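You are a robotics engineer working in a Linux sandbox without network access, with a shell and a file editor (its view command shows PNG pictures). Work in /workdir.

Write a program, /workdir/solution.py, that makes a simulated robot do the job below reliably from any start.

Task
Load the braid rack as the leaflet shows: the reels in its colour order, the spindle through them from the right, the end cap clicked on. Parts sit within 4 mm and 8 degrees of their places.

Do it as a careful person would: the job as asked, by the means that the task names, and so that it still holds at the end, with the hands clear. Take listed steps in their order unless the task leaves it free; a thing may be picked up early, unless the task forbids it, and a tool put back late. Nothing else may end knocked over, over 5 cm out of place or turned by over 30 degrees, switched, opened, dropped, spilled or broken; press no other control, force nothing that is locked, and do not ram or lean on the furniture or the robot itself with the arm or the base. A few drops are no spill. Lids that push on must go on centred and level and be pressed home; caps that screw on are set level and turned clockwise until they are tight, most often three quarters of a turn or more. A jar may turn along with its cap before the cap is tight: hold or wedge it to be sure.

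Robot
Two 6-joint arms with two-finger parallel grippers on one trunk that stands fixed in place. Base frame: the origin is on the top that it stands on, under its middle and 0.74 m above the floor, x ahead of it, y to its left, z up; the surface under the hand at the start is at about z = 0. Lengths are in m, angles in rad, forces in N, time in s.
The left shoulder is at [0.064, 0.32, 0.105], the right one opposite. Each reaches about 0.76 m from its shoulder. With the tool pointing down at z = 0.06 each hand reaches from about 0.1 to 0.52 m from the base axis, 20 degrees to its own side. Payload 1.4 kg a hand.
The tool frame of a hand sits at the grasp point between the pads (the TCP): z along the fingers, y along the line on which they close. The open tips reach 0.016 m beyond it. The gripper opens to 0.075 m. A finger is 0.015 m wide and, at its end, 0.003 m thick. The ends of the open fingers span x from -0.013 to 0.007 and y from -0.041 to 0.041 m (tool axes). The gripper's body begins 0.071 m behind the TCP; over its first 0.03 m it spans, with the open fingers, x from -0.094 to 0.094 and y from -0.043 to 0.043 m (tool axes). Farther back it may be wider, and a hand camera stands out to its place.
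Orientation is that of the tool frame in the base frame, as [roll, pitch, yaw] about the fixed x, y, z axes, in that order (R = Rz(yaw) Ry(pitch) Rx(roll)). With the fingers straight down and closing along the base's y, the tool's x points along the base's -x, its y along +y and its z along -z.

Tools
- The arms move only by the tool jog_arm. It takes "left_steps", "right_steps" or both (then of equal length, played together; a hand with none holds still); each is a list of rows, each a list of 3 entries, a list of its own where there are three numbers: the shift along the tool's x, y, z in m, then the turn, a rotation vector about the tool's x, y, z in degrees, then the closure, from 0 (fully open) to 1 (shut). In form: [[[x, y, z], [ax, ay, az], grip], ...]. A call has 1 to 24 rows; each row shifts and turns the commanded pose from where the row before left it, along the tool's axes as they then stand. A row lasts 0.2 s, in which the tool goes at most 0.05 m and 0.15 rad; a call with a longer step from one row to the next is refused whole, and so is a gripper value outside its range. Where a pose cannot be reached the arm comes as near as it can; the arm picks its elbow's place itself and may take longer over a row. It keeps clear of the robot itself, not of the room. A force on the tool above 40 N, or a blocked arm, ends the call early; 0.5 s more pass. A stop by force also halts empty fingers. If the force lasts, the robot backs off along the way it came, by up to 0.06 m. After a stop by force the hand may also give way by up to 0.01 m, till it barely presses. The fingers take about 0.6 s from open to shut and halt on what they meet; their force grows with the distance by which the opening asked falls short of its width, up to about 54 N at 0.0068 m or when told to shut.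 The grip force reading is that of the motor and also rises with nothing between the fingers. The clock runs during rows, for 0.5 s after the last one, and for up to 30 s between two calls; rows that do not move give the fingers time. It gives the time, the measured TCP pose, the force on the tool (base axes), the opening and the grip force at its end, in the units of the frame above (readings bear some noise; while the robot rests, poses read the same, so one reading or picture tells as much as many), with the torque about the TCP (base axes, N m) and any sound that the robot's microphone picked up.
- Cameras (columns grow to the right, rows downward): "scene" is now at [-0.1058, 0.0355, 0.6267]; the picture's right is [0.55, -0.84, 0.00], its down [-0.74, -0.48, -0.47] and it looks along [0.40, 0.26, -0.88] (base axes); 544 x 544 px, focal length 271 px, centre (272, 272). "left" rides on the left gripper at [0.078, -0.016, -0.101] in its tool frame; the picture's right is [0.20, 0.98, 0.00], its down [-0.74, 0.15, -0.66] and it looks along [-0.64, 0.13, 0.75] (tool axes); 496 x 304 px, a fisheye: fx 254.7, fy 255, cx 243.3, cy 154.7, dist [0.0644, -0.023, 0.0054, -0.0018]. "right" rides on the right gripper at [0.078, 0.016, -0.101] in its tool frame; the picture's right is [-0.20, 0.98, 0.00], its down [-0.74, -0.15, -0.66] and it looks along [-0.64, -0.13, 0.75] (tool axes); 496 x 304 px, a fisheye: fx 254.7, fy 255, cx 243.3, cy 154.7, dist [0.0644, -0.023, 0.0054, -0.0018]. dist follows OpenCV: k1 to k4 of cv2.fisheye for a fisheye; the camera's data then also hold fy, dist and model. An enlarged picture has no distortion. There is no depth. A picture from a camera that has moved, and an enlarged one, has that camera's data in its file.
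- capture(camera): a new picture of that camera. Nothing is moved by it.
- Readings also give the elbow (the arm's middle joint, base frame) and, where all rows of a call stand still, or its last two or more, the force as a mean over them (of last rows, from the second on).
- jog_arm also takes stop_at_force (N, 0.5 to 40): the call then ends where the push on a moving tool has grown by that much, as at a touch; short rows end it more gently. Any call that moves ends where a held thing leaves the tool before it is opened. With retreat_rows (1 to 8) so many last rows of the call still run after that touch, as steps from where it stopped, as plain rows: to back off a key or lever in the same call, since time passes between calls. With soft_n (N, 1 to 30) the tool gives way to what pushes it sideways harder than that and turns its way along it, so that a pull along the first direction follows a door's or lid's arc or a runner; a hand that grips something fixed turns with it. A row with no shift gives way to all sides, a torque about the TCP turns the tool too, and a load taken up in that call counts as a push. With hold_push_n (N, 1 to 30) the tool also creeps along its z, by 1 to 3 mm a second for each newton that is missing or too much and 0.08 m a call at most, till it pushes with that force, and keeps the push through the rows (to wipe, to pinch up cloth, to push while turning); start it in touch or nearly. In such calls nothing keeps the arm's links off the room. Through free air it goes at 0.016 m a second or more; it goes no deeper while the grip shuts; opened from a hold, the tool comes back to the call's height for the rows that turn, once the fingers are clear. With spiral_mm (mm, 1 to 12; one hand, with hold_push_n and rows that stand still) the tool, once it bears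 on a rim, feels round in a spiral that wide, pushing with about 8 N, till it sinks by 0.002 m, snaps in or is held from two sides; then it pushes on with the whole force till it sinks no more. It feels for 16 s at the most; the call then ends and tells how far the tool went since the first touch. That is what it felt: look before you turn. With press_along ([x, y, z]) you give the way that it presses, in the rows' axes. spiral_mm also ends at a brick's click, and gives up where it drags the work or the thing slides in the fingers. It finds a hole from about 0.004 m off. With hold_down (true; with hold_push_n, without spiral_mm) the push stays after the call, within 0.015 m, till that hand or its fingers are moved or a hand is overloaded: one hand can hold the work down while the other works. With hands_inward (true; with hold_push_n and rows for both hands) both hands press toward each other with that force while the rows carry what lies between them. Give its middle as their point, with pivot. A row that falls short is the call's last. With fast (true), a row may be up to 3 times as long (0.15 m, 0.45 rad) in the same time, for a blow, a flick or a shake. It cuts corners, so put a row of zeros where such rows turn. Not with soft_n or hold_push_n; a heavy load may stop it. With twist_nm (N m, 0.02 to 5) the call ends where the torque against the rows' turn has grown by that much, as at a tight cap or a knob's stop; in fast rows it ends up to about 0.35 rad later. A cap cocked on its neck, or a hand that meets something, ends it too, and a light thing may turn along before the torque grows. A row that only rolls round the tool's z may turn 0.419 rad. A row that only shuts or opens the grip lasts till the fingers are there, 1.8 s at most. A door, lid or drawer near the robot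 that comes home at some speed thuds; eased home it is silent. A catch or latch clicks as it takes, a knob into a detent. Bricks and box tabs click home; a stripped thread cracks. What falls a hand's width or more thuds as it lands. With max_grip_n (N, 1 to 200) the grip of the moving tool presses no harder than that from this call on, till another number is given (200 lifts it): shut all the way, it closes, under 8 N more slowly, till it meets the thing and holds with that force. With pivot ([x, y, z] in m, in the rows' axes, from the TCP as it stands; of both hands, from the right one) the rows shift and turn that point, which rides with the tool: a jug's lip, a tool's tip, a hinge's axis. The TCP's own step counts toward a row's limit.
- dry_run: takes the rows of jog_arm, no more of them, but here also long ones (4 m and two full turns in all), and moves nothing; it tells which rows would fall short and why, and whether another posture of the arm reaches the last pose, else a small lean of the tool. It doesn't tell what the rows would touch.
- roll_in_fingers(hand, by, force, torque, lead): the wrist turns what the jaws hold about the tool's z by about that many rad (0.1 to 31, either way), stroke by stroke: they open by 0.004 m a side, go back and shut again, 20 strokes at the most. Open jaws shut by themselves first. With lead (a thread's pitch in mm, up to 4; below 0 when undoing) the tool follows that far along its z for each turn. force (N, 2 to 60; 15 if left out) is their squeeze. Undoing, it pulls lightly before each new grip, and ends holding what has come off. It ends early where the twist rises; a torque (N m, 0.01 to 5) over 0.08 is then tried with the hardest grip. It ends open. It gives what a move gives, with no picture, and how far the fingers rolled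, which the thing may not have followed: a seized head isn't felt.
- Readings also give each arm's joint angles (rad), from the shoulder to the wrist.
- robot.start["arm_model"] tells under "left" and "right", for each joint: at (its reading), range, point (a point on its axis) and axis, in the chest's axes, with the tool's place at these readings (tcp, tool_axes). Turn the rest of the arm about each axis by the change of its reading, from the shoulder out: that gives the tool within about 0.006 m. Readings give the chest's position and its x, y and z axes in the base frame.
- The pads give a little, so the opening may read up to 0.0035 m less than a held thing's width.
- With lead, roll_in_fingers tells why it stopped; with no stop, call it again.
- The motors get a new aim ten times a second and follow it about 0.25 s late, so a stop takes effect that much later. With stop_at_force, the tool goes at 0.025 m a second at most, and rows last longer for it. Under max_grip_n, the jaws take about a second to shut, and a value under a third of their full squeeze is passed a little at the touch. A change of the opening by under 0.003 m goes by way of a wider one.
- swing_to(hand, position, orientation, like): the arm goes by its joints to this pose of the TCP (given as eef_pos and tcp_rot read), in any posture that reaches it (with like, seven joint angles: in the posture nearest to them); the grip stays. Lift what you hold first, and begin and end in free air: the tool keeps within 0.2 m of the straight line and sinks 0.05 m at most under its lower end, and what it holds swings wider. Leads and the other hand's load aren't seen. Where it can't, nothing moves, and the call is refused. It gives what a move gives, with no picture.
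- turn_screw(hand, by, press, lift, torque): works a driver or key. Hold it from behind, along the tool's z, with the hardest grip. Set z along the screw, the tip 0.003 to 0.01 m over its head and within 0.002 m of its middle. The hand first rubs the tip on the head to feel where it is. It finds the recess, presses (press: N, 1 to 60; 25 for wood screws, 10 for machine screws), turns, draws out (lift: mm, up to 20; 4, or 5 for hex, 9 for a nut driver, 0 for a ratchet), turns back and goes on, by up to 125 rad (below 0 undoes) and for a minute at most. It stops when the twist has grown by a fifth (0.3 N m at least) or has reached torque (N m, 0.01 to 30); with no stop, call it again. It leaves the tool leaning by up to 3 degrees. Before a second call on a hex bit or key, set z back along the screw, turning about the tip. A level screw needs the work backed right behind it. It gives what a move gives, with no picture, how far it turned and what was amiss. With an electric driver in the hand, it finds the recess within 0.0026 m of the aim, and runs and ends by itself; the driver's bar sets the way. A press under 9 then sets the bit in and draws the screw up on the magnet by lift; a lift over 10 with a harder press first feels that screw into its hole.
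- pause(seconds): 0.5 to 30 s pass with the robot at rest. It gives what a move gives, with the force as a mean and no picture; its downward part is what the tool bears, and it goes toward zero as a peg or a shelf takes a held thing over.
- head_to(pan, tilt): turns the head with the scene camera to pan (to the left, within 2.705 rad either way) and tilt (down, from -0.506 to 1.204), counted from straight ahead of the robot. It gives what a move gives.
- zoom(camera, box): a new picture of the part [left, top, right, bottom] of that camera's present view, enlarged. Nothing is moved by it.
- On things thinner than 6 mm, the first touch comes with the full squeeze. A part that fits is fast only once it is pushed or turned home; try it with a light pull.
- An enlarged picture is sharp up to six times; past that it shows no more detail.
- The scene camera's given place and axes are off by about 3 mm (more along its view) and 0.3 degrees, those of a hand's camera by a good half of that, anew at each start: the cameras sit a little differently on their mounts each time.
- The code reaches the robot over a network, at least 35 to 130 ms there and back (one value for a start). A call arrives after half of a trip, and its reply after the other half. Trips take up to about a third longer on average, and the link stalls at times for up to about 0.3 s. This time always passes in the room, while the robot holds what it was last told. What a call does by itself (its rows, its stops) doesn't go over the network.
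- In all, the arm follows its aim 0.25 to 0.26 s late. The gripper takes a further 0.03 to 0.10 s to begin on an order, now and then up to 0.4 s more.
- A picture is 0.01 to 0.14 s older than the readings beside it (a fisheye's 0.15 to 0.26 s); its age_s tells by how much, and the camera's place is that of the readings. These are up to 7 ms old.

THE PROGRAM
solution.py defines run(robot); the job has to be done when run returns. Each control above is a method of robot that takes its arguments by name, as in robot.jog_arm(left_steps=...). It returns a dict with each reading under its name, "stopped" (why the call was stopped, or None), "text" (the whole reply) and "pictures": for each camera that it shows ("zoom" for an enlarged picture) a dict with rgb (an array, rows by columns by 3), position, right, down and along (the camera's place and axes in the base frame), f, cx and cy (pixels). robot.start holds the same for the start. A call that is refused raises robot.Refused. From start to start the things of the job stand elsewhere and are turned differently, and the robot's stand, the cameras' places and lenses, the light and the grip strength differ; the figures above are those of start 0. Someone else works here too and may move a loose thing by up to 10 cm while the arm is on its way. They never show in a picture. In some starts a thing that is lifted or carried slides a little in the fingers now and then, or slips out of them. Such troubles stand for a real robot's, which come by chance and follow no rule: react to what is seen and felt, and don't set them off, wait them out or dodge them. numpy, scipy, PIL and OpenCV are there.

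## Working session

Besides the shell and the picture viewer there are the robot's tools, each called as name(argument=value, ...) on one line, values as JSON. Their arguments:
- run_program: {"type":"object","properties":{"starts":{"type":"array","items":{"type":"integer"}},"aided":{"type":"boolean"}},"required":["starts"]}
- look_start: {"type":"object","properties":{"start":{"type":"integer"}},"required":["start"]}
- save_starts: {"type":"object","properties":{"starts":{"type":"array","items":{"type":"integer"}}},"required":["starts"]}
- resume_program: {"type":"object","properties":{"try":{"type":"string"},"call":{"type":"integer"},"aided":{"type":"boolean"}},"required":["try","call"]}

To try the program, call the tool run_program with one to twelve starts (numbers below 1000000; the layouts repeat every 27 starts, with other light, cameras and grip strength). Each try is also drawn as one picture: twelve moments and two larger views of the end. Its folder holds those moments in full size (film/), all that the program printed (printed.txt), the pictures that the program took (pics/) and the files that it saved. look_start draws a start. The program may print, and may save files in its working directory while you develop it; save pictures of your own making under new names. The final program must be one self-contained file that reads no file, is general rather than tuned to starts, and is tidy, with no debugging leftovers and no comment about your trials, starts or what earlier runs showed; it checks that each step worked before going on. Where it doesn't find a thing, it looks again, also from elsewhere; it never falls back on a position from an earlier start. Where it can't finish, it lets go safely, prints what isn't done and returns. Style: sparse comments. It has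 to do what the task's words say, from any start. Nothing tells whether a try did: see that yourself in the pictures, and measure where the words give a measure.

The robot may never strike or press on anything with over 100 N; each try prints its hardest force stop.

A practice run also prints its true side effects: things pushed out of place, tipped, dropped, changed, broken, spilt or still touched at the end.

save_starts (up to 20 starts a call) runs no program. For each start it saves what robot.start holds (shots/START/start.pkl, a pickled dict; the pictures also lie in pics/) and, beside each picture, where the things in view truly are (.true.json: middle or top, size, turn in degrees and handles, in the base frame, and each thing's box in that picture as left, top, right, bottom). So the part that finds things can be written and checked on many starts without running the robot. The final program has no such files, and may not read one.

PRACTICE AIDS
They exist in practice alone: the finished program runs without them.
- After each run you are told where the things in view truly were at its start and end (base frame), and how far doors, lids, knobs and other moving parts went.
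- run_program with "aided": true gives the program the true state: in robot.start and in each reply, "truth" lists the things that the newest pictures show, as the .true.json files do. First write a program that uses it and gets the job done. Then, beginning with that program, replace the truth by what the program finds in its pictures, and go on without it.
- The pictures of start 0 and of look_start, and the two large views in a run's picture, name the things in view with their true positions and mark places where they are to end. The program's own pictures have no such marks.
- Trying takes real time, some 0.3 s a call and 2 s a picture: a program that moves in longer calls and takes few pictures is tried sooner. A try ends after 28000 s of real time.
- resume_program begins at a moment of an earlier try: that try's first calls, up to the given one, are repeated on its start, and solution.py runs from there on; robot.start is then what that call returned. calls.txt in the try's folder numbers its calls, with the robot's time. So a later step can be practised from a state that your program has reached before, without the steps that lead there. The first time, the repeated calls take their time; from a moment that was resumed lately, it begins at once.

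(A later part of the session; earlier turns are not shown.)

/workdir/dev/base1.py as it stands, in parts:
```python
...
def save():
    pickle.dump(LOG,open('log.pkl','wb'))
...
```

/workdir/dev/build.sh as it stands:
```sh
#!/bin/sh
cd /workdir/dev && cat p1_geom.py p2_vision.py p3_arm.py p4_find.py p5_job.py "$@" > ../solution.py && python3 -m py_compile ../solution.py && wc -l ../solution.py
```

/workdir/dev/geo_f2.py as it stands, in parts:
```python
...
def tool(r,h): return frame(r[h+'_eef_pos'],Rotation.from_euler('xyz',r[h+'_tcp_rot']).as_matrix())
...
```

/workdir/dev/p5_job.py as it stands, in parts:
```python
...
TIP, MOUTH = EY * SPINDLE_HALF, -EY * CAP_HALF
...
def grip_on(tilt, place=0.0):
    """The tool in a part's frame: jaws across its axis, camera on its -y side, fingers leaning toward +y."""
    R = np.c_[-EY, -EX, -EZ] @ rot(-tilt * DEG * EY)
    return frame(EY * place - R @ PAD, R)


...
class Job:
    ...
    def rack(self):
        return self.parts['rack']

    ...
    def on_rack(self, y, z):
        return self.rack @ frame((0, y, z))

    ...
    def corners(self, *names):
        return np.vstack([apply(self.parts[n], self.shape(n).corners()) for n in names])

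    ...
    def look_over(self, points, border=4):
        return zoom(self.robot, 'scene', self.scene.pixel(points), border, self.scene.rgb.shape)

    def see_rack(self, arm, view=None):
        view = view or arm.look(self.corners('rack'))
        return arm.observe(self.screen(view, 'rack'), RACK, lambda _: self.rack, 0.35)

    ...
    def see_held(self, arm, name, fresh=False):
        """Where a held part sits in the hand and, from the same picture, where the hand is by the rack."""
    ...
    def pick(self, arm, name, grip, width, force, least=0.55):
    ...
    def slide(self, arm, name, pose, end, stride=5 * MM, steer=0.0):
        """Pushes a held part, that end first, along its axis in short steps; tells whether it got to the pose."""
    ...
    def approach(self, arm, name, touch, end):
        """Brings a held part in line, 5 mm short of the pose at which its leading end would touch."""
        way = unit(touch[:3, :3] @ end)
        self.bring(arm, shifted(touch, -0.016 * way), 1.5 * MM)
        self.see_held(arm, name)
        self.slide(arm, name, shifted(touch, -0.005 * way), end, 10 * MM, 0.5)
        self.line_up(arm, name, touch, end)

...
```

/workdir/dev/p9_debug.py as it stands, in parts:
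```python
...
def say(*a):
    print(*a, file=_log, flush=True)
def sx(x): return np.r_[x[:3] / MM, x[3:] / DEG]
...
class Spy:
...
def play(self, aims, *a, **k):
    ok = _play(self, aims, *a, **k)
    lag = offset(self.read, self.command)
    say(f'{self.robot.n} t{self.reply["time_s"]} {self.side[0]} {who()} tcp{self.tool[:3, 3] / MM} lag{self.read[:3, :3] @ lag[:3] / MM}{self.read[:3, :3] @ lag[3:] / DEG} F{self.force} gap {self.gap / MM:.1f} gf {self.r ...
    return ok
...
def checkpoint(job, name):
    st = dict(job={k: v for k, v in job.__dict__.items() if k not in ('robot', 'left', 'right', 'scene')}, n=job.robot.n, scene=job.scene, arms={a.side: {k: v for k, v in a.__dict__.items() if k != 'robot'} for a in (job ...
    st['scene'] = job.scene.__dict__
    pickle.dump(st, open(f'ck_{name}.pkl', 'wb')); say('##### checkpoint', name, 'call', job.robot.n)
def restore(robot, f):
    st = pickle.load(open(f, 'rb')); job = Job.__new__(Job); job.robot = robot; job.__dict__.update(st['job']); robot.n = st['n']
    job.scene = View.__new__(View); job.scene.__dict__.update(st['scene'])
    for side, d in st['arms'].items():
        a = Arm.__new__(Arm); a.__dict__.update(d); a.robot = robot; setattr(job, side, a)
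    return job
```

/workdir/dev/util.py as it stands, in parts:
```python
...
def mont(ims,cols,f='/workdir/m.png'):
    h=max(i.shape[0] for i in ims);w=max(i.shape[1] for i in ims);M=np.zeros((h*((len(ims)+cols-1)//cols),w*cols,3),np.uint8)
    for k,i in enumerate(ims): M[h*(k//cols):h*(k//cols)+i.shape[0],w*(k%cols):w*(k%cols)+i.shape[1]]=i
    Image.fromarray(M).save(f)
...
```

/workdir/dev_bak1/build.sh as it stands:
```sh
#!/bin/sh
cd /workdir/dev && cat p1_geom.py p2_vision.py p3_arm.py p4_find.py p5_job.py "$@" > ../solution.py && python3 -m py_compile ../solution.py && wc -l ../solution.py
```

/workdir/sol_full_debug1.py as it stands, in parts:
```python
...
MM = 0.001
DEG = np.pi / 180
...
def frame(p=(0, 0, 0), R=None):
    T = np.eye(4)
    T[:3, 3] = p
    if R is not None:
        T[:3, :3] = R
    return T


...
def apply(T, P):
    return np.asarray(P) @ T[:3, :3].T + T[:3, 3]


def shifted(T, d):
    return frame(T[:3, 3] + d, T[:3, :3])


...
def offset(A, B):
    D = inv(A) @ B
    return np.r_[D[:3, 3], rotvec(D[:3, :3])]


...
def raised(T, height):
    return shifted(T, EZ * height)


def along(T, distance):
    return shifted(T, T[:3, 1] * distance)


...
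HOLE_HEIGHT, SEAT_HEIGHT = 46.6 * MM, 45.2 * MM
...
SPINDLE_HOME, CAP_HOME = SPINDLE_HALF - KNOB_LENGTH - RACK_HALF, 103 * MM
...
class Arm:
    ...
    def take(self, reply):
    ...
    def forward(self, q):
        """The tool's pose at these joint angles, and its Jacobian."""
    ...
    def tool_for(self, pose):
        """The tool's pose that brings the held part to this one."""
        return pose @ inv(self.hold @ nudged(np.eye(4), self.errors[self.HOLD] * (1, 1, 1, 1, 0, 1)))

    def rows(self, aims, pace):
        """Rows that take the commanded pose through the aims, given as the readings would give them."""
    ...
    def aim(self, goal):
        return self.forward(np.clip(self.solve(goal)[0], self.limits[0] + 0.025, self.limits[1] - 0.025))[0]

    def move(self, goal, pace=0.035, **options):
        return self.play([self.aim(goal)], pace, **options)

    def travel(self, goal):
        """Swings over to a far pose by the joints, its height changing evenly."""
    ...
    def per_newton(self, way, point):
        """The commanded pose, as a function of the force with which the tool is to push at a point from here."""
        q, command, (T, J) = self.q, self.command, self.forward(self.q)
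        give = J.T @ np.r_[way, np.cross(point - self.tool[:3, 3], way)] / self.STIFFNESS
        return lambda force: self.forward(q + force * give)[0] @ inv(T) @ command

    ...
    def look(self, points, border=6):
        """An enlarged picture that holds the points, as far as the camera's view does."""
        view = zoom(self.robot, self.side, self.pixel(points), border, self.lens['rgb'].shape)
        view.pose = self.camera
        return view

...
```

View /workdir/m.png

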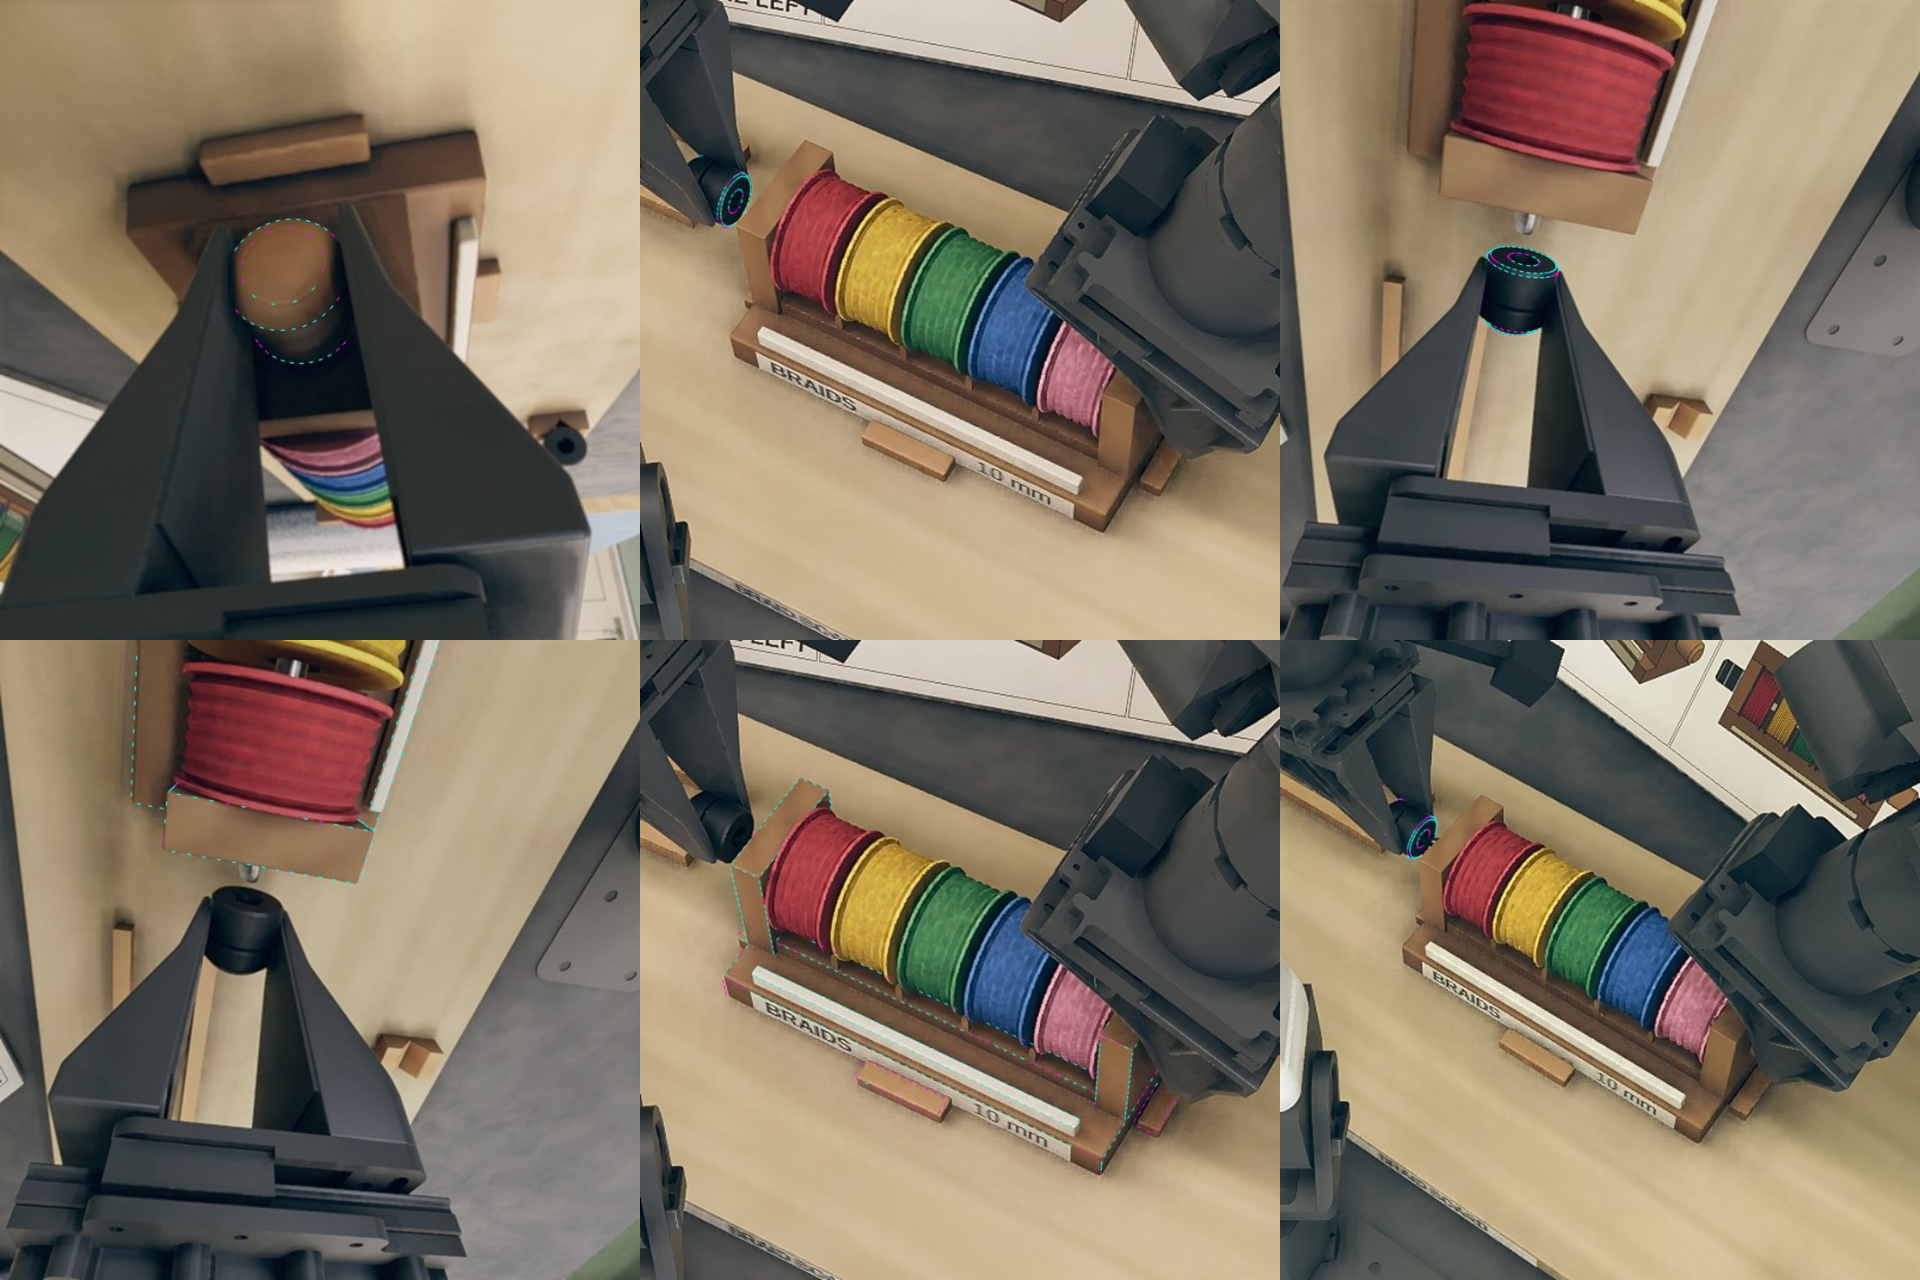

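```bash
cd /workdir
cat > dev/x12.py <<'E'
def run(robot):
    robot = Spy(robot); job = restore(robot, '/workdir/runs/022_start108/ck_cap.pkl')
    def truth(tag):
        r = robot.capture(camera='scene')
        r2 = robot.capture(camera='left')
        T = {t['name']: t for t in r['truth'] + r2['truth'] if t['name'] in ('steel spindle', 'end cap', 'braid rack')}
        say('TRUTH', tag, *[(k[-6:], t['centre'], t.get('yaw'), t.get('tilt')) for k, t in sorted(T.items())])
    self = job
    arm, home = self.left, self.on_rack(CAP_HOME, HOLE_HEIGHT - 0.4 * MM)
    touch = along(home, 13 * MM)
    truth('start')
    self.pick(arm, 'cap', raised(grip_on(-10, 2 * MM), 3.5 * MM), 24 * MM, 200, 0.4)
    arm.travel(arm.tool_for(raised(along(touch, 0.016), 0.04)))
    self.see_held(arm, 'cap', True)
    self.approach(arm, 'cap', touch, MOUTH)
    truth('lined')
    self.slide(arm, 'cap', along(home, 2 * MM), MOUTH)
    truth('on')
    checkpoint(job, 'on')
    self.right.take(arm.reply)
    axis = self.rack[:3, 1]
    aims = {arm: arm.per_newton(way, arm.part[:3, 3]) for arm, way in ((self.left, -axis), (self.right, axis))}
    for f in (4, 11, 16, 22, 26):
        reply = self.robot.jog_arm(**{arm.side + '_steps': arm.rows([aim(f)] * 3, 0.05) for arm, aim in aims.items()})
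        for arm in aims: arm.take(reply)
        truth(f)
        if f == 16:
            for a in (self.left, self.right):
                Image.fromarray(a.look(apply(a.tool, np.array([[-.03, -.03, 0], [.03, .03, .02]]))).rgb).save(f'sq_{a.side}.png')
        if 'heard' in reply['text'] or reply['stopped']: break
    reply = self.robot.jog_arm(**{arm.side + '_steps': arm.rows([aim(f) for f in (15, 10, 5, 0, 0)], 0.05) for arm, aim in aims.items()})
    truth('end')
E
dev/build.sh p9_debug.py x12.py
```

```text
1225 ../solution.py
```

resume_program(try="022_start108", call=272, aided=true)

```text
start 108: the program crashed; ended at 475 s after 48 calls; force stops 0; side effects: rk spindle is still touched; rk cap is still touched; rk rack is still touched; picture: runs/023_start108/film.png
truly, at the start (base frame, m): braid reel middle [0.289, 0.475, 0.041], turned 145.0 degrees; braid reel middle [0.289, 0.64, 0.041], turned 145.0 degrees; braid reel middle [0.289, 0.42, 0.041], turned 145.0 degrees; braid reel middle [0.289, 0.585, 0.041], turned 145.0 degrees; braid reel middle [0.289, 0.53, 0.041], turned 145.0 degrees; steel spindle middle [0.154, 0.025, 0.037], turned -83.0 degrees; end cap middle [0.154, 0.45, 0.033], turned 90.0 degrees; fabric bolt middle [0.414, -0.31, 0.02], turned -89.0 degrees; fabric bolt middle [0.414, 0.81, 0.02], turned -91.0 degrees; braid board middle [0.239, 0.25, 0.02], turned -90.0 degrees; braid rack middle [0.259, 0.25, 0.046], turned -90.0 degrees
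truly, at the end (base frame, m): braid reel middle [0.259, 0.314, 0.058], turned 15.0 degrees; braid reel middle [0.259, 0.282, 0.058], turned 128.0 degrees; braid reel middle [0.258, 0.252, 0.059], turned 128.0 degrees; braid reel middle [0.258, 0.221, 0.059], turned 58.0 degrees; braid reel middle [0.258, 0.19, 0.06], turned 62.0 degrees; steel spindle middle [0.258, 0.244, 0.06], turned 172.0 degrees; end cap middle [0.26, 0.354, 0.059], turned 101.0 degrees; braid rack middle [0.258, 0.251, 0.047], turned -91.0 degrees; braid board middle [0.239, 0.25, 0.02], turned -90.0 degrees; braid leaflet middle [0.516, 0.337, 0.133], turned -75.0 degrees
Traceback (most recent call last):
  File "solution.py", line 1224, in run
    reply = self.robot.jog_arm(**{arm.side + '_steps': arm.rows([aim(f) for f in (15, 10, 5, 0, 0)], 0.05) for arm, aim in aims.items()})
  File "solution.py", line 1160, in wrapped
    r = getattr(s.robot, name)(**k)
Refused: give rows for one hand, or as many for the one as for the other
```

```bash
cd /workdir; grep "TRUTH\|both\|!!\|checkpoint" runs/023_start108/log.txt | sed 's/\[ */[/g; s/  */ /g' | cut -c1-220; python3 - <<'P'
exec(open('dev/util.py').read())
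d='runs/023_start108/'
mont([cv2.resize(np.array(Image.open(d+f'sq_{s}.png')),(744,744)) for s in ('left','right')],2)
P
```

```text
TRUTH start ('d rack', [0.258, 0.251, 0.046], -90.0, 0) ('nd cap', [0.154, 0.45, 0.033], 87.0, 90) ('pindle', [0.258, 0.243, 0.057], 177.0, 90)
TRUTH lined ('d rack', [0.258, 0.251, 0.046], -90.0, 0) ('nd cap', [0.258, 0.371, 0.059], 93.0, 91) ('pindle', [0.258, 0.243, 0.057], 176.0, 90)
TRUTH on ('d rack', [0.258, 0.251, 0.046], -90.0, 0) ('nd cap', [0.26, 0.357, 0.058], -133.0, 90) ('pindle', [0.258, 0.243, 0.058], 178.0, 90)
##### checkpoint on call 302
303 both l [260.6 346.2 71.8] [178.8 -12.8 -91. ] F[-1.4 1.9 -3. ] r [255.7 140. 62.1] [-178.5 24.5 -90.7] F[-0.2 -7.8 -0.1]
TRUTH 4 ('d rack', [0.258, 0.251, 0.046], -90.0, 0) ('nd cap', [0.26, 0.354, 0.059], 116.0, 90) ('pindle', [0.258, 0.243, 0.058], -179.0, 90)
306 both l [261. 344.9 72. ] [178.7 -13.4 -90.9] F[-0.7 7.1 -1.1] r [255.4 141.8 63.6] [-178.6 24.6 -90.7] F[-2.2 -12.9 -2.7]
TRUTH 11 ('d rack', [0.258, 0.251, 0.046], -90.0, 0) ('nd cap', [0.26, 0.353, 0.059], 91.0, 91) ('pindle', [0.258, 0.243, 0.059], 179.0, 90)
309 both l [261.4 344.2 72.3] [178.6 -13.6 -91.1] F[-2.3 10.3 -4.1] r [255. 142.7 64.5] [-178.6 24.9 -90.6] F[-0.8 -17. -2.1]
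TRUTH 16 ('d rack', [0.258, 0.251, 0.047], -90.0, 0) ('nd cap', [0.26, 0.353, 0.059], 80.0, 91) ('pindle', [0.258, 0.244, 0.059], 177.0, 90)
314 both l [261.5 343.2 72.5] [178.7 -13.9 -91.1] F[-1.1 15.4 -0.3] r [254.5 144.2 65.3] [-178.6 25.2 -90.6] F[0. -16.2 -1.9]
TRUTH 22 ('d rack', [0.258, 0.251, 0.047], -90.0, 0) ('nd cap', [0.26, 0.353, 0.059], 81.0, 91) ('pindle', [0.258, 0.244, 0.059], 177.0, 90)
317 both l [261.7 342.7 72.6] [179. -14. -91.2] F[0.4 21.9 1.1] r [253.9 145.3 66.9] [-178.6 25.3 -90.5] F[-0.8 -25.6 -3.3]
TRUTH 26 ('d rack', [0.258, 0.251, 0.047], -91.0, 1) ('nd cap', [0.26, 0.354, 0.059], 101.0, 91) ('pindle', [0.258, 0.244, 0.06], 172.0, 91)
```

View /workdir/m.png

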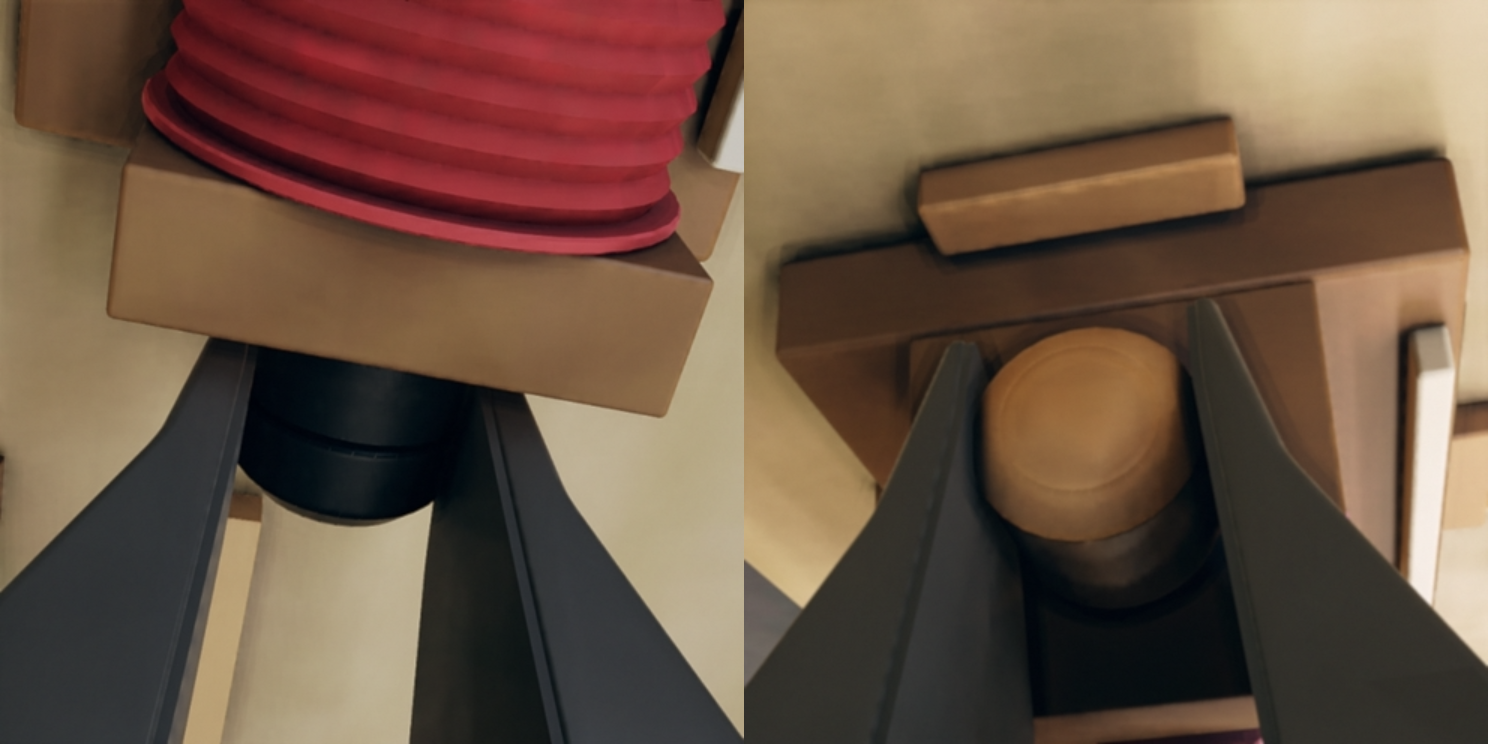

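```bash
cd /workdir
cat > dev/x13.py <<'E'
def run(robot):
    robot = Spy(robot); job = Job(robot); arm = job.right
    np.set_printoptions(precision=3)
    def truth(tag):
        r = robot.capture(camera='scene')
        say('TRUTH', tag, [(t['centre'], t.get('yaw'), t.get('tilt')) for t in r['truth'] if t['name'] == 'braid rack'])
    job.parts['rack'] = frame((.259, .25, .012))
    say('limits', arm.limits, 'at', arm.at); truth('start')
    for y in (-0.4, -0.3, -0.2, -0.13, -0.06):
        arm.travel(job.on_rack(y, 0.16) @ grip_on(15 if y > -.15 else 30)); say(arm.q, 'round', sx(offset(np.eye(4), arm.rounding))); truth(y)
    arm.travel(job.on_rack(-0.45, 0.11) @ grip_on(15)); truth('back')
    q0 = arm.q.copy()
    for j, lim in ((3, arm.limits[1][3]), (5, arm.limits[0][5]), (5, arm.limits[1][5])):
        for m in (0.1, 0.06, 0.03, 0.0, -0.05):
            q = q0.copy(); q[j] = lim - np.sign(lim) * m
            if abs(q[j] - q0[j]) > 2: continue
            x = offset(arm.command, arm.forward(q)[0])
            r = robot.robot.dry_run(right_steps=[[x[:3].tolist(), (x[3:] / DEG).tolist(), 0]])
            say('dry', j, m, [l for l in r['text'].split('\n') if not l.startswith(('left_', 'right_', 'chest', 'head', 'time_s'))])
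    def probe(tag):
        for d in (0.0, 0.015, -0.03, 0.015):
            arm.play([shifted(arm.command, np.array([d, d, -abs(d) * 0]))]); say(tag, arm.q)
    probe('before')
    for n in (1, 2):
        q = q0.copy(); q[3] = arm.limits[1][3] + 0.1
        want = arm.forward(q)[0]
        arm.play([want], 0.035 if n == 1 else 0.008); say('q', arm.q, 'want-read', sx(offset(arm.read, want)))
        arm.play([arm.command]); say('q', arm.q)
        arm.play([arm.forward(q0)[0]]); probe('after')
        r = robot.swing_to(hand='right', position=arm.reply['right_eef_pos'], orientation=arm.reply['right_tcp_rot'])
        before = arm.read; arm.take(r); arm.command = before; say('swing', r['time_s'], sx(offset(before, arm.read)))
        probe('swung')
E
dev/build.sh p9_debug.py x13.py
```

```text
1225 ../solution.py
```

run_program(starts=[100], aided=true)

```text
start 100: the program ran to its end; ended at 48 s after 51 calls; force stops 0; side effects: none; picture: runs/024_start100/film.png
truly, at the start (base frame, m): braid reel middle [0.289, 0.475, 0.041], turned 145.0 degrees; braid reel middle [0.289, 0.64, 0.041], turned 145.0 degrees; braid reel middle [0.289, 0.42, 0.041], turned 145.0 degrees; braid reel middle [0.289, 0.585, 0.041], turned 145.0 degrees; braid reel middle [0.289, 0.53, 0.041], turned 145.0 degrees; steel spindle middle [0.154, 0.025, 0.037], turned -83.0 degrees; end cap middle [0.154, 0.45, 0.033], turned 90.0 degrees; fabric bolt middle [0.414, -0.31, 0.02], turned -89.0 degrees; fabric bolt middle [0.414, 0.81, 0.02], turned -91.0 degrees; braid board middle [0.239, 0.25, 0.02], turned -90.0 degrees; braid rack middle [0.259, 0.25, 0.046], turned -90.0 degrees
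truly, at the end (base frame, m): braid reel middle [0.289, 0.475, 0.041], turned 145.0 degrees; braid reel middle [0.289, 0.64, 0.041], turned 145.0 degrees; braid reel middle [0.289, 0.42, 0.041], turned 145.0 degrees; braid reel middle [0.289, 0.585, 0.041], turned 145.0 degrees; braid reel middle [0.289, 0.53, 0.041], turned 145.0 degrees; steel spindle middle [0.154, 0.025, 0.037], turned -83.0 degrees; end cap middle [0.154, 0.45, 0.033], turned 90.0 degrees; fabric bolt middle [0.414, -0.31, 0.02], turned -89.0 degrees; fabric bolt middle [0.414, 0.81, 0.02], turned -91.0 degrees; braid board middle [0.239, 0.25, 0.02], turned -90.0 degrees; braid rack middle [0.259, 0.25, 0.046], turned -90.0 degrees
```

```bash
cd /workdir; sed 's/\[ */[/g; s/  */ /g; s/ gap.*//; s/<run.* tcp/ tcp/' runs/024_start100/log.txt | cut -c1-260
```

```text
limits [[-2.583 -1.536 0.035 -1.536 0.035 -2.059]
 [3.019 2.059 3.054 1.536 3.107 2.059]] at [0.005 0.434 1.271 1.432 1.565 0.012]
TRUTH start [([0.259, 0.25, 0.046], -90.0, 0)]
2 t4.6 r travel<_run_code tcp[260.024 -158.163 178.608] lag[-1.426 0.7 -0.254][0.672 -0.232 0.78 ] F[1.8 0.5 0.8]
[0.463 -0.23 1.822 1.304 1.119 -1.038] round [0.025 -0.316 -0.302 0.097 -0.106 0.065]
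TRUTH -0.4 [([0.259, 0.25, 0.046], -90.0, 0)]
4 t6.2 r travel<_run_code tcp[257.197 -57.175 178.006] lag[1.354 1.278 0.753][0.182 -0.357 -0.583] F[-0.3 -0.7 0. ]
[0.782 -0.058 1.693 1.129 1.199 -0.731] round [-0.291 -0.262 0.175 -0.006 -0.027 -0.074]
TRUTH -0.3 [([0.259, 0.25, 0.046], -90.0, 0)]
6 t7.7 r travel<_run_code tcp[256.488 44.579 180.357] lag[2.506 -1.249 -1.816][-0.097 0.013 -0.622] F[-0.7 -1.9 -0.6]
[0.99 0.225 1.384 1.082 1.29 -0.524] round [0.161 -0.206 0.054 0.02 0.042 0.083]
TRUTH -0.2 [([0.259, 0.25, 0.046], -90.0, 0)]
8 t11.2 r travel<_run_code tcp[271.552 145.038 186.837] lag[-1.678 -7.132 -4.098][-2.049 0.749 -0.406] F[0.1 -1.6 -0.8]
[1.126 0.838 0.382 1.482 1.456 -0.433] round [0.2 -0.138 0.182 0.062 -0.045 0.015]
TRUTH -0.13 [([0.259, 0.25, 0.046], -90.0, 0)]
10 t12.6 r travel<_run_code tcp[247.822 164.272 176.903] lag[2.074 -1.07 -0.981][-0.465 -0.143 -0.805] F[-0.4 -1.7 -0.4]
[1.183 0.88 0.347 1.468 1.466 -0.38 ] round [0.012 0.55 0.338 -0.06 0.057 -0.123]
TRUTH -0.06 [([0.259, 0.25, 0.046], -90.0, 0)]
12 t16.4 r travel<_run_code tcp[258.877 -205.849 130.091] lag[0.045 0.375 -0.039][0.601 0.368 0.581] F[1.3 0.8 0.6]
TRUTH back [([0.259, 0.25, 0.046], -90.0, 0)]
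dry 3 0.1 ['every row is in reach']
dry 3 0.06 ['every row is in reach']
dry 3 0.03 ['every row is in reach']
dry 3 0.0 ['every row is in reach']
dry 3 -0.05 ['right hand would fall short: row 1 (row 1: joint 4 at its end (1 is at the shoulder); short by 0.014 m and 0.052 rad; no clear posture reaches the last pose from here; it does with the tool turned by [-0.017, -0.262, -0.017] rad about the base ax
dry 5 0.1 ['every row is in reach']
dry 5 0.06 ['every row is in reach']
dry 5 0.03 ['every row is in reach']
dry 5 0.0 ['every row is in reach']
dry 5 -0.05 ['every row is in reach']
14 t18.4 r probe<_run_code tcp[258.78 -205.847 129.99 ] lag[0.145 0.375 0.061][0.543 0.369 0.466] F[0.6 0.4 0.4]
before [0.452 -0.232 1.99 1.264 1.353 -1.093]
15 t19.4 r probe<_run_code tcp[271.306 -192.609 131.194] lag[3.245 1.775 -1.139][0.54 0.096 -0.408] F[-0.3 -0.5 -0.8]
before [0.482 -0.166 1.932 1.255 1.351 -1.079]
16 t20.6 r probe<_run_code tcp[246.348 -219.91 130.922] lag[-1.655 -0.225 -0.839][0.257 0.482 0.496] F[1.2 0.7 0.6]
before [0.415 -0.304 2.037 1.292 1.344 -1.131]
17 t21.6 r probe<_run_code tcp[257.962 -207.995 130.091] lag[1.545 2.175 -0.039][0.368 -0.016 -0.322] F[-1.1 0. -1.4]
before [0.443 -0.236 1.991 1.274 1.344 -1.115]
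 !! 18 None ['right hand out of reach, approached as far as the arm can: row 3 (row 3: joint 4 at its end (1 is at the shoulder); short by 0.027 m and 0.122 rad)']
18 t22.9 r _run_code<_run_module_as_main tcp[206.707 -231.487 138.174] lag[0. 0. 0.][0. 0. 0.] F[1.2 0.5 1.7]
q [0.447 -0.232 1.976 1.52 1.344 -1.108] want-read [13.876 27.717 -1.694 -6.091 3.904 2.128]
19 t23.9 r _run_code<_run_module_as_main tcp[206.205 -231.784 138.272] lag[0.5 0.3 -0.1][0.109 -0.119 -0.017] F[0.7 0.4 0.7]
q [0.447 -0.232 1.977 1.524 1.344 -1.108]
20 t25.1 r _run_code<_run_module_as_main tcp[255.749 -206.921 130.282] lag[3.067 1.942 0.117][0.554 -1.024 -0.325] F[0. -0.2 -0.2]
21 t26.1 r probe<_run_code tcp[256.25 -206.622 130.181] lag[2.567 1.642 0.217][0.557 -0.746 -0.255] F[0.2 -0.2 0.5]
after [0.454 -0.229 1.986 1.281 1.354 -1.096]
22 t27.1 r probe<_run_code tcp[270.552 -192.056 128.58 ] lag[3.267 2.042 1.817][0.727 -0.86 -0.282] F[-1.1 0. -0.9]
after [0.485 -0.154 1.93 1.257 1.361 -1.065]
23 t28.3 r probe<_run_code tcp[244.155 -218.812 130.098] lag[-0.133 -0.458 0.317][0.786 -0.411 0.69 ] F[0.8 0.5 0.1]
after [0.431 -0.297 2.035 1.295 1.361 -1.103]
24 t29.3 r probe<_run_code tcp[255.146 -205.628 128.28 ] lag[3.667 0.642 2.117][0.84 -0.918 -0.18 ] F[-0.9 -1.2 -0.8]
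after [0.464 -0.229 1.991 1.276 1.361 -1.084]
swing 30.1 [-0.118 0.202 -0.073 0. 0. 0. ]
26 t31.1 r probe<_run_code tcp[255.022 -205.681 128.383] lag[0.2 -0.1 -0.1][0. 0. 0.] F[-0.4 -0.5 0.2]
swung [0.464 -0.229 1.993 1.276 1.36 -1.084]
27 t32.1 r probe<_run_code tcp[269.631 -192.006 127.384] lag[0.6 1.2 0.9][-0.001 -0.167 -0.441] F[-0.7 -1.8 -0.5]
swung [0.487 -0.152 1.936 1.257 1.36 -1.068]
28 t33.5 r probe<_run_code tcp[241.83 -220.572 127.3 ] lag[-1.4 0.5 1. ][0.118 0.221 0.454] F[0.6 -0.1 1.1]
swung [0.428 -0.302 2.051 1.293 1.36 -1.114]
29 t34.5 r probe<_run_code tcp[254.323 -207.677 126.384] lag[0.9 1.9 1.9][0.228 -0.169 -0.441] F[-0.2 -0.8 -0.5]
swung [0.459 -0.23 2.002 1.274 1.36 -1.098]
 !! 30 None ['right hand out of reach, approached as far as the arm can: row 8 (row 8: joint 4 at its end (1 is at the shoulder); short by 0.004 m and 0.017 rad)']
30 t36.7 r _run_code<_run_module_as_main tcp[206.164 -230.674 138.472] lag[0. 0. 0.][0. 0. 0.] F[0.1 0.4 0.2]
q [0.463 -0.229 1.972 1.522 1.356 -1.087] want-read [14.577 27.167 -1.403 -6.284 2.942 1.741]
31 t37.7 r _run_code<_run_module_as_main tcp[205.963 -230.872 138.772] lag[0.2 0.2 -0.3][-0.008 -0.17 -0.022] F[0.6 -0.1 0.4]
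q [0.463 -0.229 1.972 1.524 1.356 -1.087]
32 t38.9 r _run_code<_run_module_as_main tcp[252.923 -206.681 128.283] lag[5.967 1.542 2.117][0.723 -1.028 -0.094] F[0.6 0.2 1.2]
33 t39.9 r probe<_run_code tcp[253.676 -206.388 128.088] lag[5.367 0.942 2.317][0.67 -0.749 -0.026] F[0.6 0.9 0. ]
after [0.464 -0.237 2. 1.272 1.358 -1.082]
34 t40.9 r probe<_run_code tcp[268.293 -191.812 127.488] lag[5.767 1.342 2.917][0.555 -0.748 -0.026] F[-0.9 -0.2 -0.4]
after [0.49 -0.162 1.944 1.248 1.358 -1.056]
35 t42.1 r probe<_run_code tcp[242.551 -221.907 126.423] lag[1.967 1.542 4.017][0.441 -0.461 0.847] F[0.6 1.6 0.6]
after [0.421 -0.309 2.058 1.286 1.354 -1.112]
36 t43.1 r probe<_run_code tcp[254.972 -207.695 126.999] lag[4.367 1.642 3.417][0.44 -0.857 -0.169] F[-1.6 -1. -0.2]
after [0.457 -0.236 2.004 1.269 1.354 -1.091]
swing 43.9 [0.194 -0.002 -0.048 -0.03 0.114 0.112]
38 t44.9 r probe<_run_code tcp[254.879 -207.7 126.999] lag[-0. 0.2 0. ][0.114 -0.057 0.101] F[0. 0.2 0. ]
swung [0.456 -0.236 2.004 1.269 1.354 -1.091]
39 t45.9 r probe<_run_code tcp[268.306 -193.508 127.298] lag[1.7 0.8 -0.3][-0.002 -0.223 -0.341] F[-1.9 -0.7 -0.8]
swung [0.485 -0.164 1.946 1.253 1.354 -1.068]
40 t47.1 r probe<_run_code tcp[239.953 -221.002 127.421] lag[0.2 -1. -0.4][0.119 0.276 0.584] F[1.1 -0.1 0.5]
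swung [0.429 -0.312 2.058 1.293 1.354 -1.11 ]
41 t48.1 r probe<_run_code tcp[251.77 -209.89 126.802] lag[3.2 2.2 0.2][0.227 -0.225 -0.341] F[-1. -1.1 -1.6]
swung [0.456 -0.244 2.011 1.278 1.354 -1.1 ]
```

```bash
cd /workdir
cat > dev/x13.py <<'E'
def run(robot):
    robot = Spy(robot); job = Job(robot); arm = job.right
    np.set_printoptions(precision=3)
    def truth(tag):
        r = robot.capture(camera='scene')
        say('TRUTH', tag, [(t['centre'], t.get('yaw'), t.get('tilt')) for t in r['truth'] if t['name'] == 'braid rack'])
    job.parts['rack'] = frame((.2588, .2478, .0133))
    home = arm.tool
    goal = job.on_rack(-0.06, 0.11) @ grip_on(15)
    arm.travel(job.on_rack(-0.3, 0.13) @ grip_on(25)); truth('via')
    arm.move(job.on_rack(-0.2, 0.13) @ grip_on(25), 0.01); truth('via2')
    arm.move(job.on_rack(-0.12, 0.13) @ grip_on(25), 0.01); truth('via3')
    arm.move(job.on_rack(-0.06, 0.13) @ grip_on(25), 0.01); truth('over')
    arm.move(goal, 0.005); truth('down')
    job.see_rack(arm); say('tool', arm.tool[:3, 3])
    Image.fromarray(job.look_over(job.corners('rack'), 30).rgb).save('at_goal.png')
    arm.errors[:] = 0
    arm.move(job.on_rack(-0.06, 0.13) @ grip_on(25), 0.01)
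    arm.move(job.on_rack(-0.3, 0.13) @ grip_on(25), 0.02)
    arm.travel(home); truth('home')
    arm.travel(goal); truth('swept')
E
dev/build.sh p9_debug.py x13.py
```

```text
1214 ../solution.py
```

run_program(starts=[100], aided=true)

```text
start 100: the program ran to its end; ended at 32 s after 18 calls; force stops 0; side effects: none; picture: runs/025_start100/film.png
truly, at the start (base frame, m): braid reel middle [0.289, 0.475, 0.041], turned 145.0 degrees; braid reel middle [0.289, 0.64, 0.041], turned 145.0 degrees; braid reel middle [0.289, 0.42, 0.041], turned 145.0 degrees; braid reel middle [0.289, 0.585, 0.041], turned 145.0 degrees; braid reel middle [0.289, 0.53, 0.041], turned 145.0 degrees; steel spindle middle [0.154, 0.025, 0.037], turned -83.0 degrees; end cap middle [0.154, 0.45, 0.033], turned 90.0 degrees; fabric bolt middle [0.414, -0.31, 0.02], turned -89.0 degrees; fabric bolt middle [0.414, 0.81, 0.02], turned -91.0 degrees; braid board middle [0.239, 0.25, 0.02], turned -90.0 degrees; braid rack middle [0.259, 0.25, 0.046], turned -90.0 degrees
truly, at the end (base frame, m): braid reel middle [0.289, 0.475, 0.041], turned 145.0 degrees; braid reel middle [0.289, 0.64, 0.041], turned 145.0 degrees; braid reel middle [0.289, 0.42, 0.041], turned 145.0 degrees; braid reel middle [0.289, 0.585, 0.041], turned 145.0 degrees; braid reel middle [0.289, 0.53, 0.041], turned 145.0 degrees; steel spindle middle [0.154, 0.025, 0.037], turned -83.0 degrees; end cap middle [0.154, 0.45, 0.033], turned 90.0 degrees; braid rack middle [0.259, 0.25, 0.046], turned -90.0 degrees; braid board middle [0.239, 0.25, 0.02], turned -90.0 degrees; braid leaflet middle [0.513, 0.309, 0.133], turned -101.0 degrees; fabric bolt middle [0.414, 0.81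, 0.02], turned -91.0 degrees
```

```bash
cd /workdir; sed 's/\[ */[/g; s/  */ /g; s/ gap.*//; s/<run.* tcp/ tcp/' runs/025_start100/log.txt | cut -c1-200
```

```text
1 t3.7 r travel<_run_code tcp[259.848 -60.462 148.061] lag[-1.148 1.338 2.182][0.699 -0.14 0.738] F[2. 1.6 1. ]
TRUTH via [([0.259, 0.25, 0.046], -90.0, 0)]
3 t6.8 r move<_run_code tcp[257.985 42.676 150.962] lag[0.236 -0.351 -0.455][-0.427 0.062 -0.489] F[-1.5 -2.6 -1.2]
TRUTH via2 [([0.259, 0.25, 0.046], -90.0, 0)]
5 t9.3 r move<_run_code tcp[260.246 123.542 151.75 ] lag[-1.07 -1.075 -1.149][-0.662 0.094 -0.582] F[-0.4 -2.3 -0.2]
TRUTH via3 [([0.259, 0.25, 0.046], -90.0, 0)]
7 t11.5 r move<_run_code tcp[256.059 175.726 146.747] lag[-0.765 -1.954 -1.783][-0.947 0.174 -0.584] F[0.1 -1.8 -1. ]
TRUTH over [([0.259, 0.25, 0.046], -90.0, 0)]
9 t13.8 r move<_run_code tcp[253.147 170.548 115.674] lag[-0.375 -2.072 -1.082][-0.69 0.209 -0.614] F[0.2 -0.5 0.3]
TRUTH down [([0.259, 0.25, 0.046], -90.0, 0)]
 truth 11 ('braid rack', (0.259, 0.25, 0.046), -90.0, 0) ('braid reel', (0.289, 0.42, 0.041), 0, 90) ('braid reel', (0.289, 0.475, 0.041), 0, 90) ('braid reel', (0.289, 0.53, 0.041), 0, 90) ('braid re
 fit001 rack call11 share 0.77 sup 370 chi 2 d[-5.901 18.355 13.153 3.473 0.27 -1.037] sd[0.07 0.23 0.151 0.071 0.123 0.045] at [252.899 266.155 26.453] ax[-1.046 3.47 ] 3.6s observe<see_rack
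tool [0.26 0.158 0.107]
13 t19.6 r move<_run_code tcp[256.508 172.029 141.664] lag[-0.965 1.646 3.217][0.83 0.331 -0.114] F[-0.3 0.7 -0.7]
14 t22.8 r move<_run_code tcp[258.432 -57.11 150.453] lag[-0.632 -1.763 -0.209][0.136 0.407 0.613] F[0.1 2.2 0.9]
15 t26.5 r travel<_run_code tcp[400.014 -294.834 132.035] lag[-0.128 -1.425 -1.398][-0.345 0.207 -0.584] F[-2.1 -0.7 -1.4]
TRUTH home [([0.259, 0.25, 0.046], -90.0, 0)]
17 t31.6 r travel<_run_code tcp[251.593 166.205 130.067] lag[1.241 -1.895 -0.915][-0.617 0.129 0.719] F[-0.9 -1.3 0. ]
TRUTH swept [([0.259, 0.25, 0.046], -90.0, 0)]
```

```bash
cd /workdir; cat > dev/x13.py <<'E'
def run(robot):
    robot = Spy(robot)
    import pickle
    st = pickle.load(open('/workdir/runs/022_start100/ck_red.pkl', 'rb'))
    s0 = pickle.load(open('/workdir/shots/100/start.pkl', 'rb'))
    now = robot.start; robot.start = s0
    job = Job(robot); arm = job.right
    np.set_printoptions(precision=3)
    def truth(tag):
        r = robot.capture(camera='scene')
        say('TRUTH', tag, r.get('time_s'), [(t['centre'], t.get('yaw'), t.get('tilt')) for t in r['truth'] if t['name'] == 'braid rack'])
    job.parts['rack'] = st['job']['parts']['rack']
    say([(t['centre'], t.get('yaw'), t.get('tilt')) for t in now.get('truth', []) if t['name'] == 'braid rack'])
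    time.sleep(1.5)
    arm.travel(job.on_rack(-0.06, 0.11) @ grip_on(15)); truth('swept')
    robot.pause(seconds=3); truth('later')
E
dev/build.sh p9_debug.py x13.py; head -6 runs/022_start100/calls.txt; ls shots | head -50 | tr '\n' ' '
```

```text
1209 ../solution.py
1 0.1 s capture
2 1.7 s zoom
3 5.0 s zoom
4 10.4 s jog_arm
5 10.5 s zoom
6 17.3 s jog_arm
0 1 10 11 12 13 14 15 16 17 18 19 2 20 21 22 23 24 25 26 27 28 3 4 5 6 7 8 9 
```

save_starts(starts=[100])

```text
shots/100: start.pkl, pics/000_scene.true.json, pics/000_right.true.json, pics/000_left.true.json
```

resume_program(try="022_start100", call=3, aided=true)

```text
start 100: the program ran to its end; ended at 16 s after 4 calls; force stops 0; side effects: none; picture: runs/027_start100/film.png
truly, at the start (base frame, m): braid reel middle [0.289, 0.475, 0.041], turned 145.0 degrees; braid reel middle [0.289, 0.64, 0.041], turned 145.0 degrees; braid reel middle [0.289, 0.42, 0.041], turned 145.0 degrees; braid reel middle [0.289, 0.585, 0.041], turned 145.0 degrees; braid reel middle [0.289, 0.53, 0.041], turned 145.0 degrees; steel spindle middle [0.154, 0.025, 0.037], turned -83.0 degrees; end cap middle [0.154, 0.45, 0.033], turned 90.0 degrees; fabric bolt middle [0.414, -0.31, 0.02], turned -89.0 degrees; fabric bolt middle [0.414, 0.81, 0.02], turned -91.0 degrees; braid board middle [0.239, 0.25, 0.02], turned -90.0 degrees; braid rack middle [0.259, 0.25, 0.046], turned -90.0 degrees
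truly, at the end (base frame, m): braid reel middle [0.289, 0.475, 0.041], turned 148.0 degrees; braid reel middle [0.289, 0.64, 0.041], turned 148.0 degrees; braid reel middle [0.289, 0.42, 0.041], turned 148.0 degrees; braid reel middle [0.289, 0.585, 0.041], turned 148.0 degrees; braid reel middle [0.289, 0.53, 0.041], turned 148.0 degrees; steel spindle middle [0.154, 0.025, 0.037], turned -86.0 degrees; end cap middle [0.154, 0.45, 0.033], turned 90.0 degrees; braid rack middle [0.259, 0.253, 0.051], turned -92.0 degrees; braid board middle [0.239, 0.25, 0.02], turned -90.0 degrees; braid leaflet middle [0.513, 0.309, 0.133], turned -101.0 degrees; fabric bolt middle [0.414, 0.81, 0.02], turned -91.0 degrees
```

```bash
cd /workdir; sed 's/\[ */[/g; s/  */ /g; s/ gap.*//; s/<run.* tcp/ tcp/' runs/026_start100/log.txt | cut -c1-200
```

```text
sed: can't read runs/026_start100/log.txt: No such file or directory
```

```bash
cd /workdir; sed 's/\[ */[/g; s/  */ /g; s/ gap.*//; s/<run.* tcp/ tcp/' runs/027_start100/log.txt | cut -c1-200; ls runs/027_start100/film; python3 - <<'P'
exec(open('dev/util.py').read())
d='runs/027_start100/'
fs=sorted(glob.glob(d+'film/*'))
mont([cv2.resize(np.array(Image.open(f).convert('RGB'))[90:290,200:500],(480,320),interpolation=cv2.INTER_CUBIC) for f in fs],4)
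P
```

```text
[([0.259, 0.25, 0.046], -90.0, 0)]
1 t11.7 r travel<_run_code tcp[254.368 163.819 124.724] lag[-3.27 0.362 4.42 ][-0.158 0.483 0.228] F[0.9 1.9 -0.7]
TRUTH swept None [([0.259, 0.253, 0.051], -92.0, 3)]
TRUTH later None [([0.259, 0.253, 0.051], -92.0, 3)]
00_0s.png
01_0s.png
02_12s.png
03_12s.png
04_12s.png
05_12s.png
06_12s.png
07_16s.png
08_16s.png
09_16s.png
10_16s.png
11_16s.png
```

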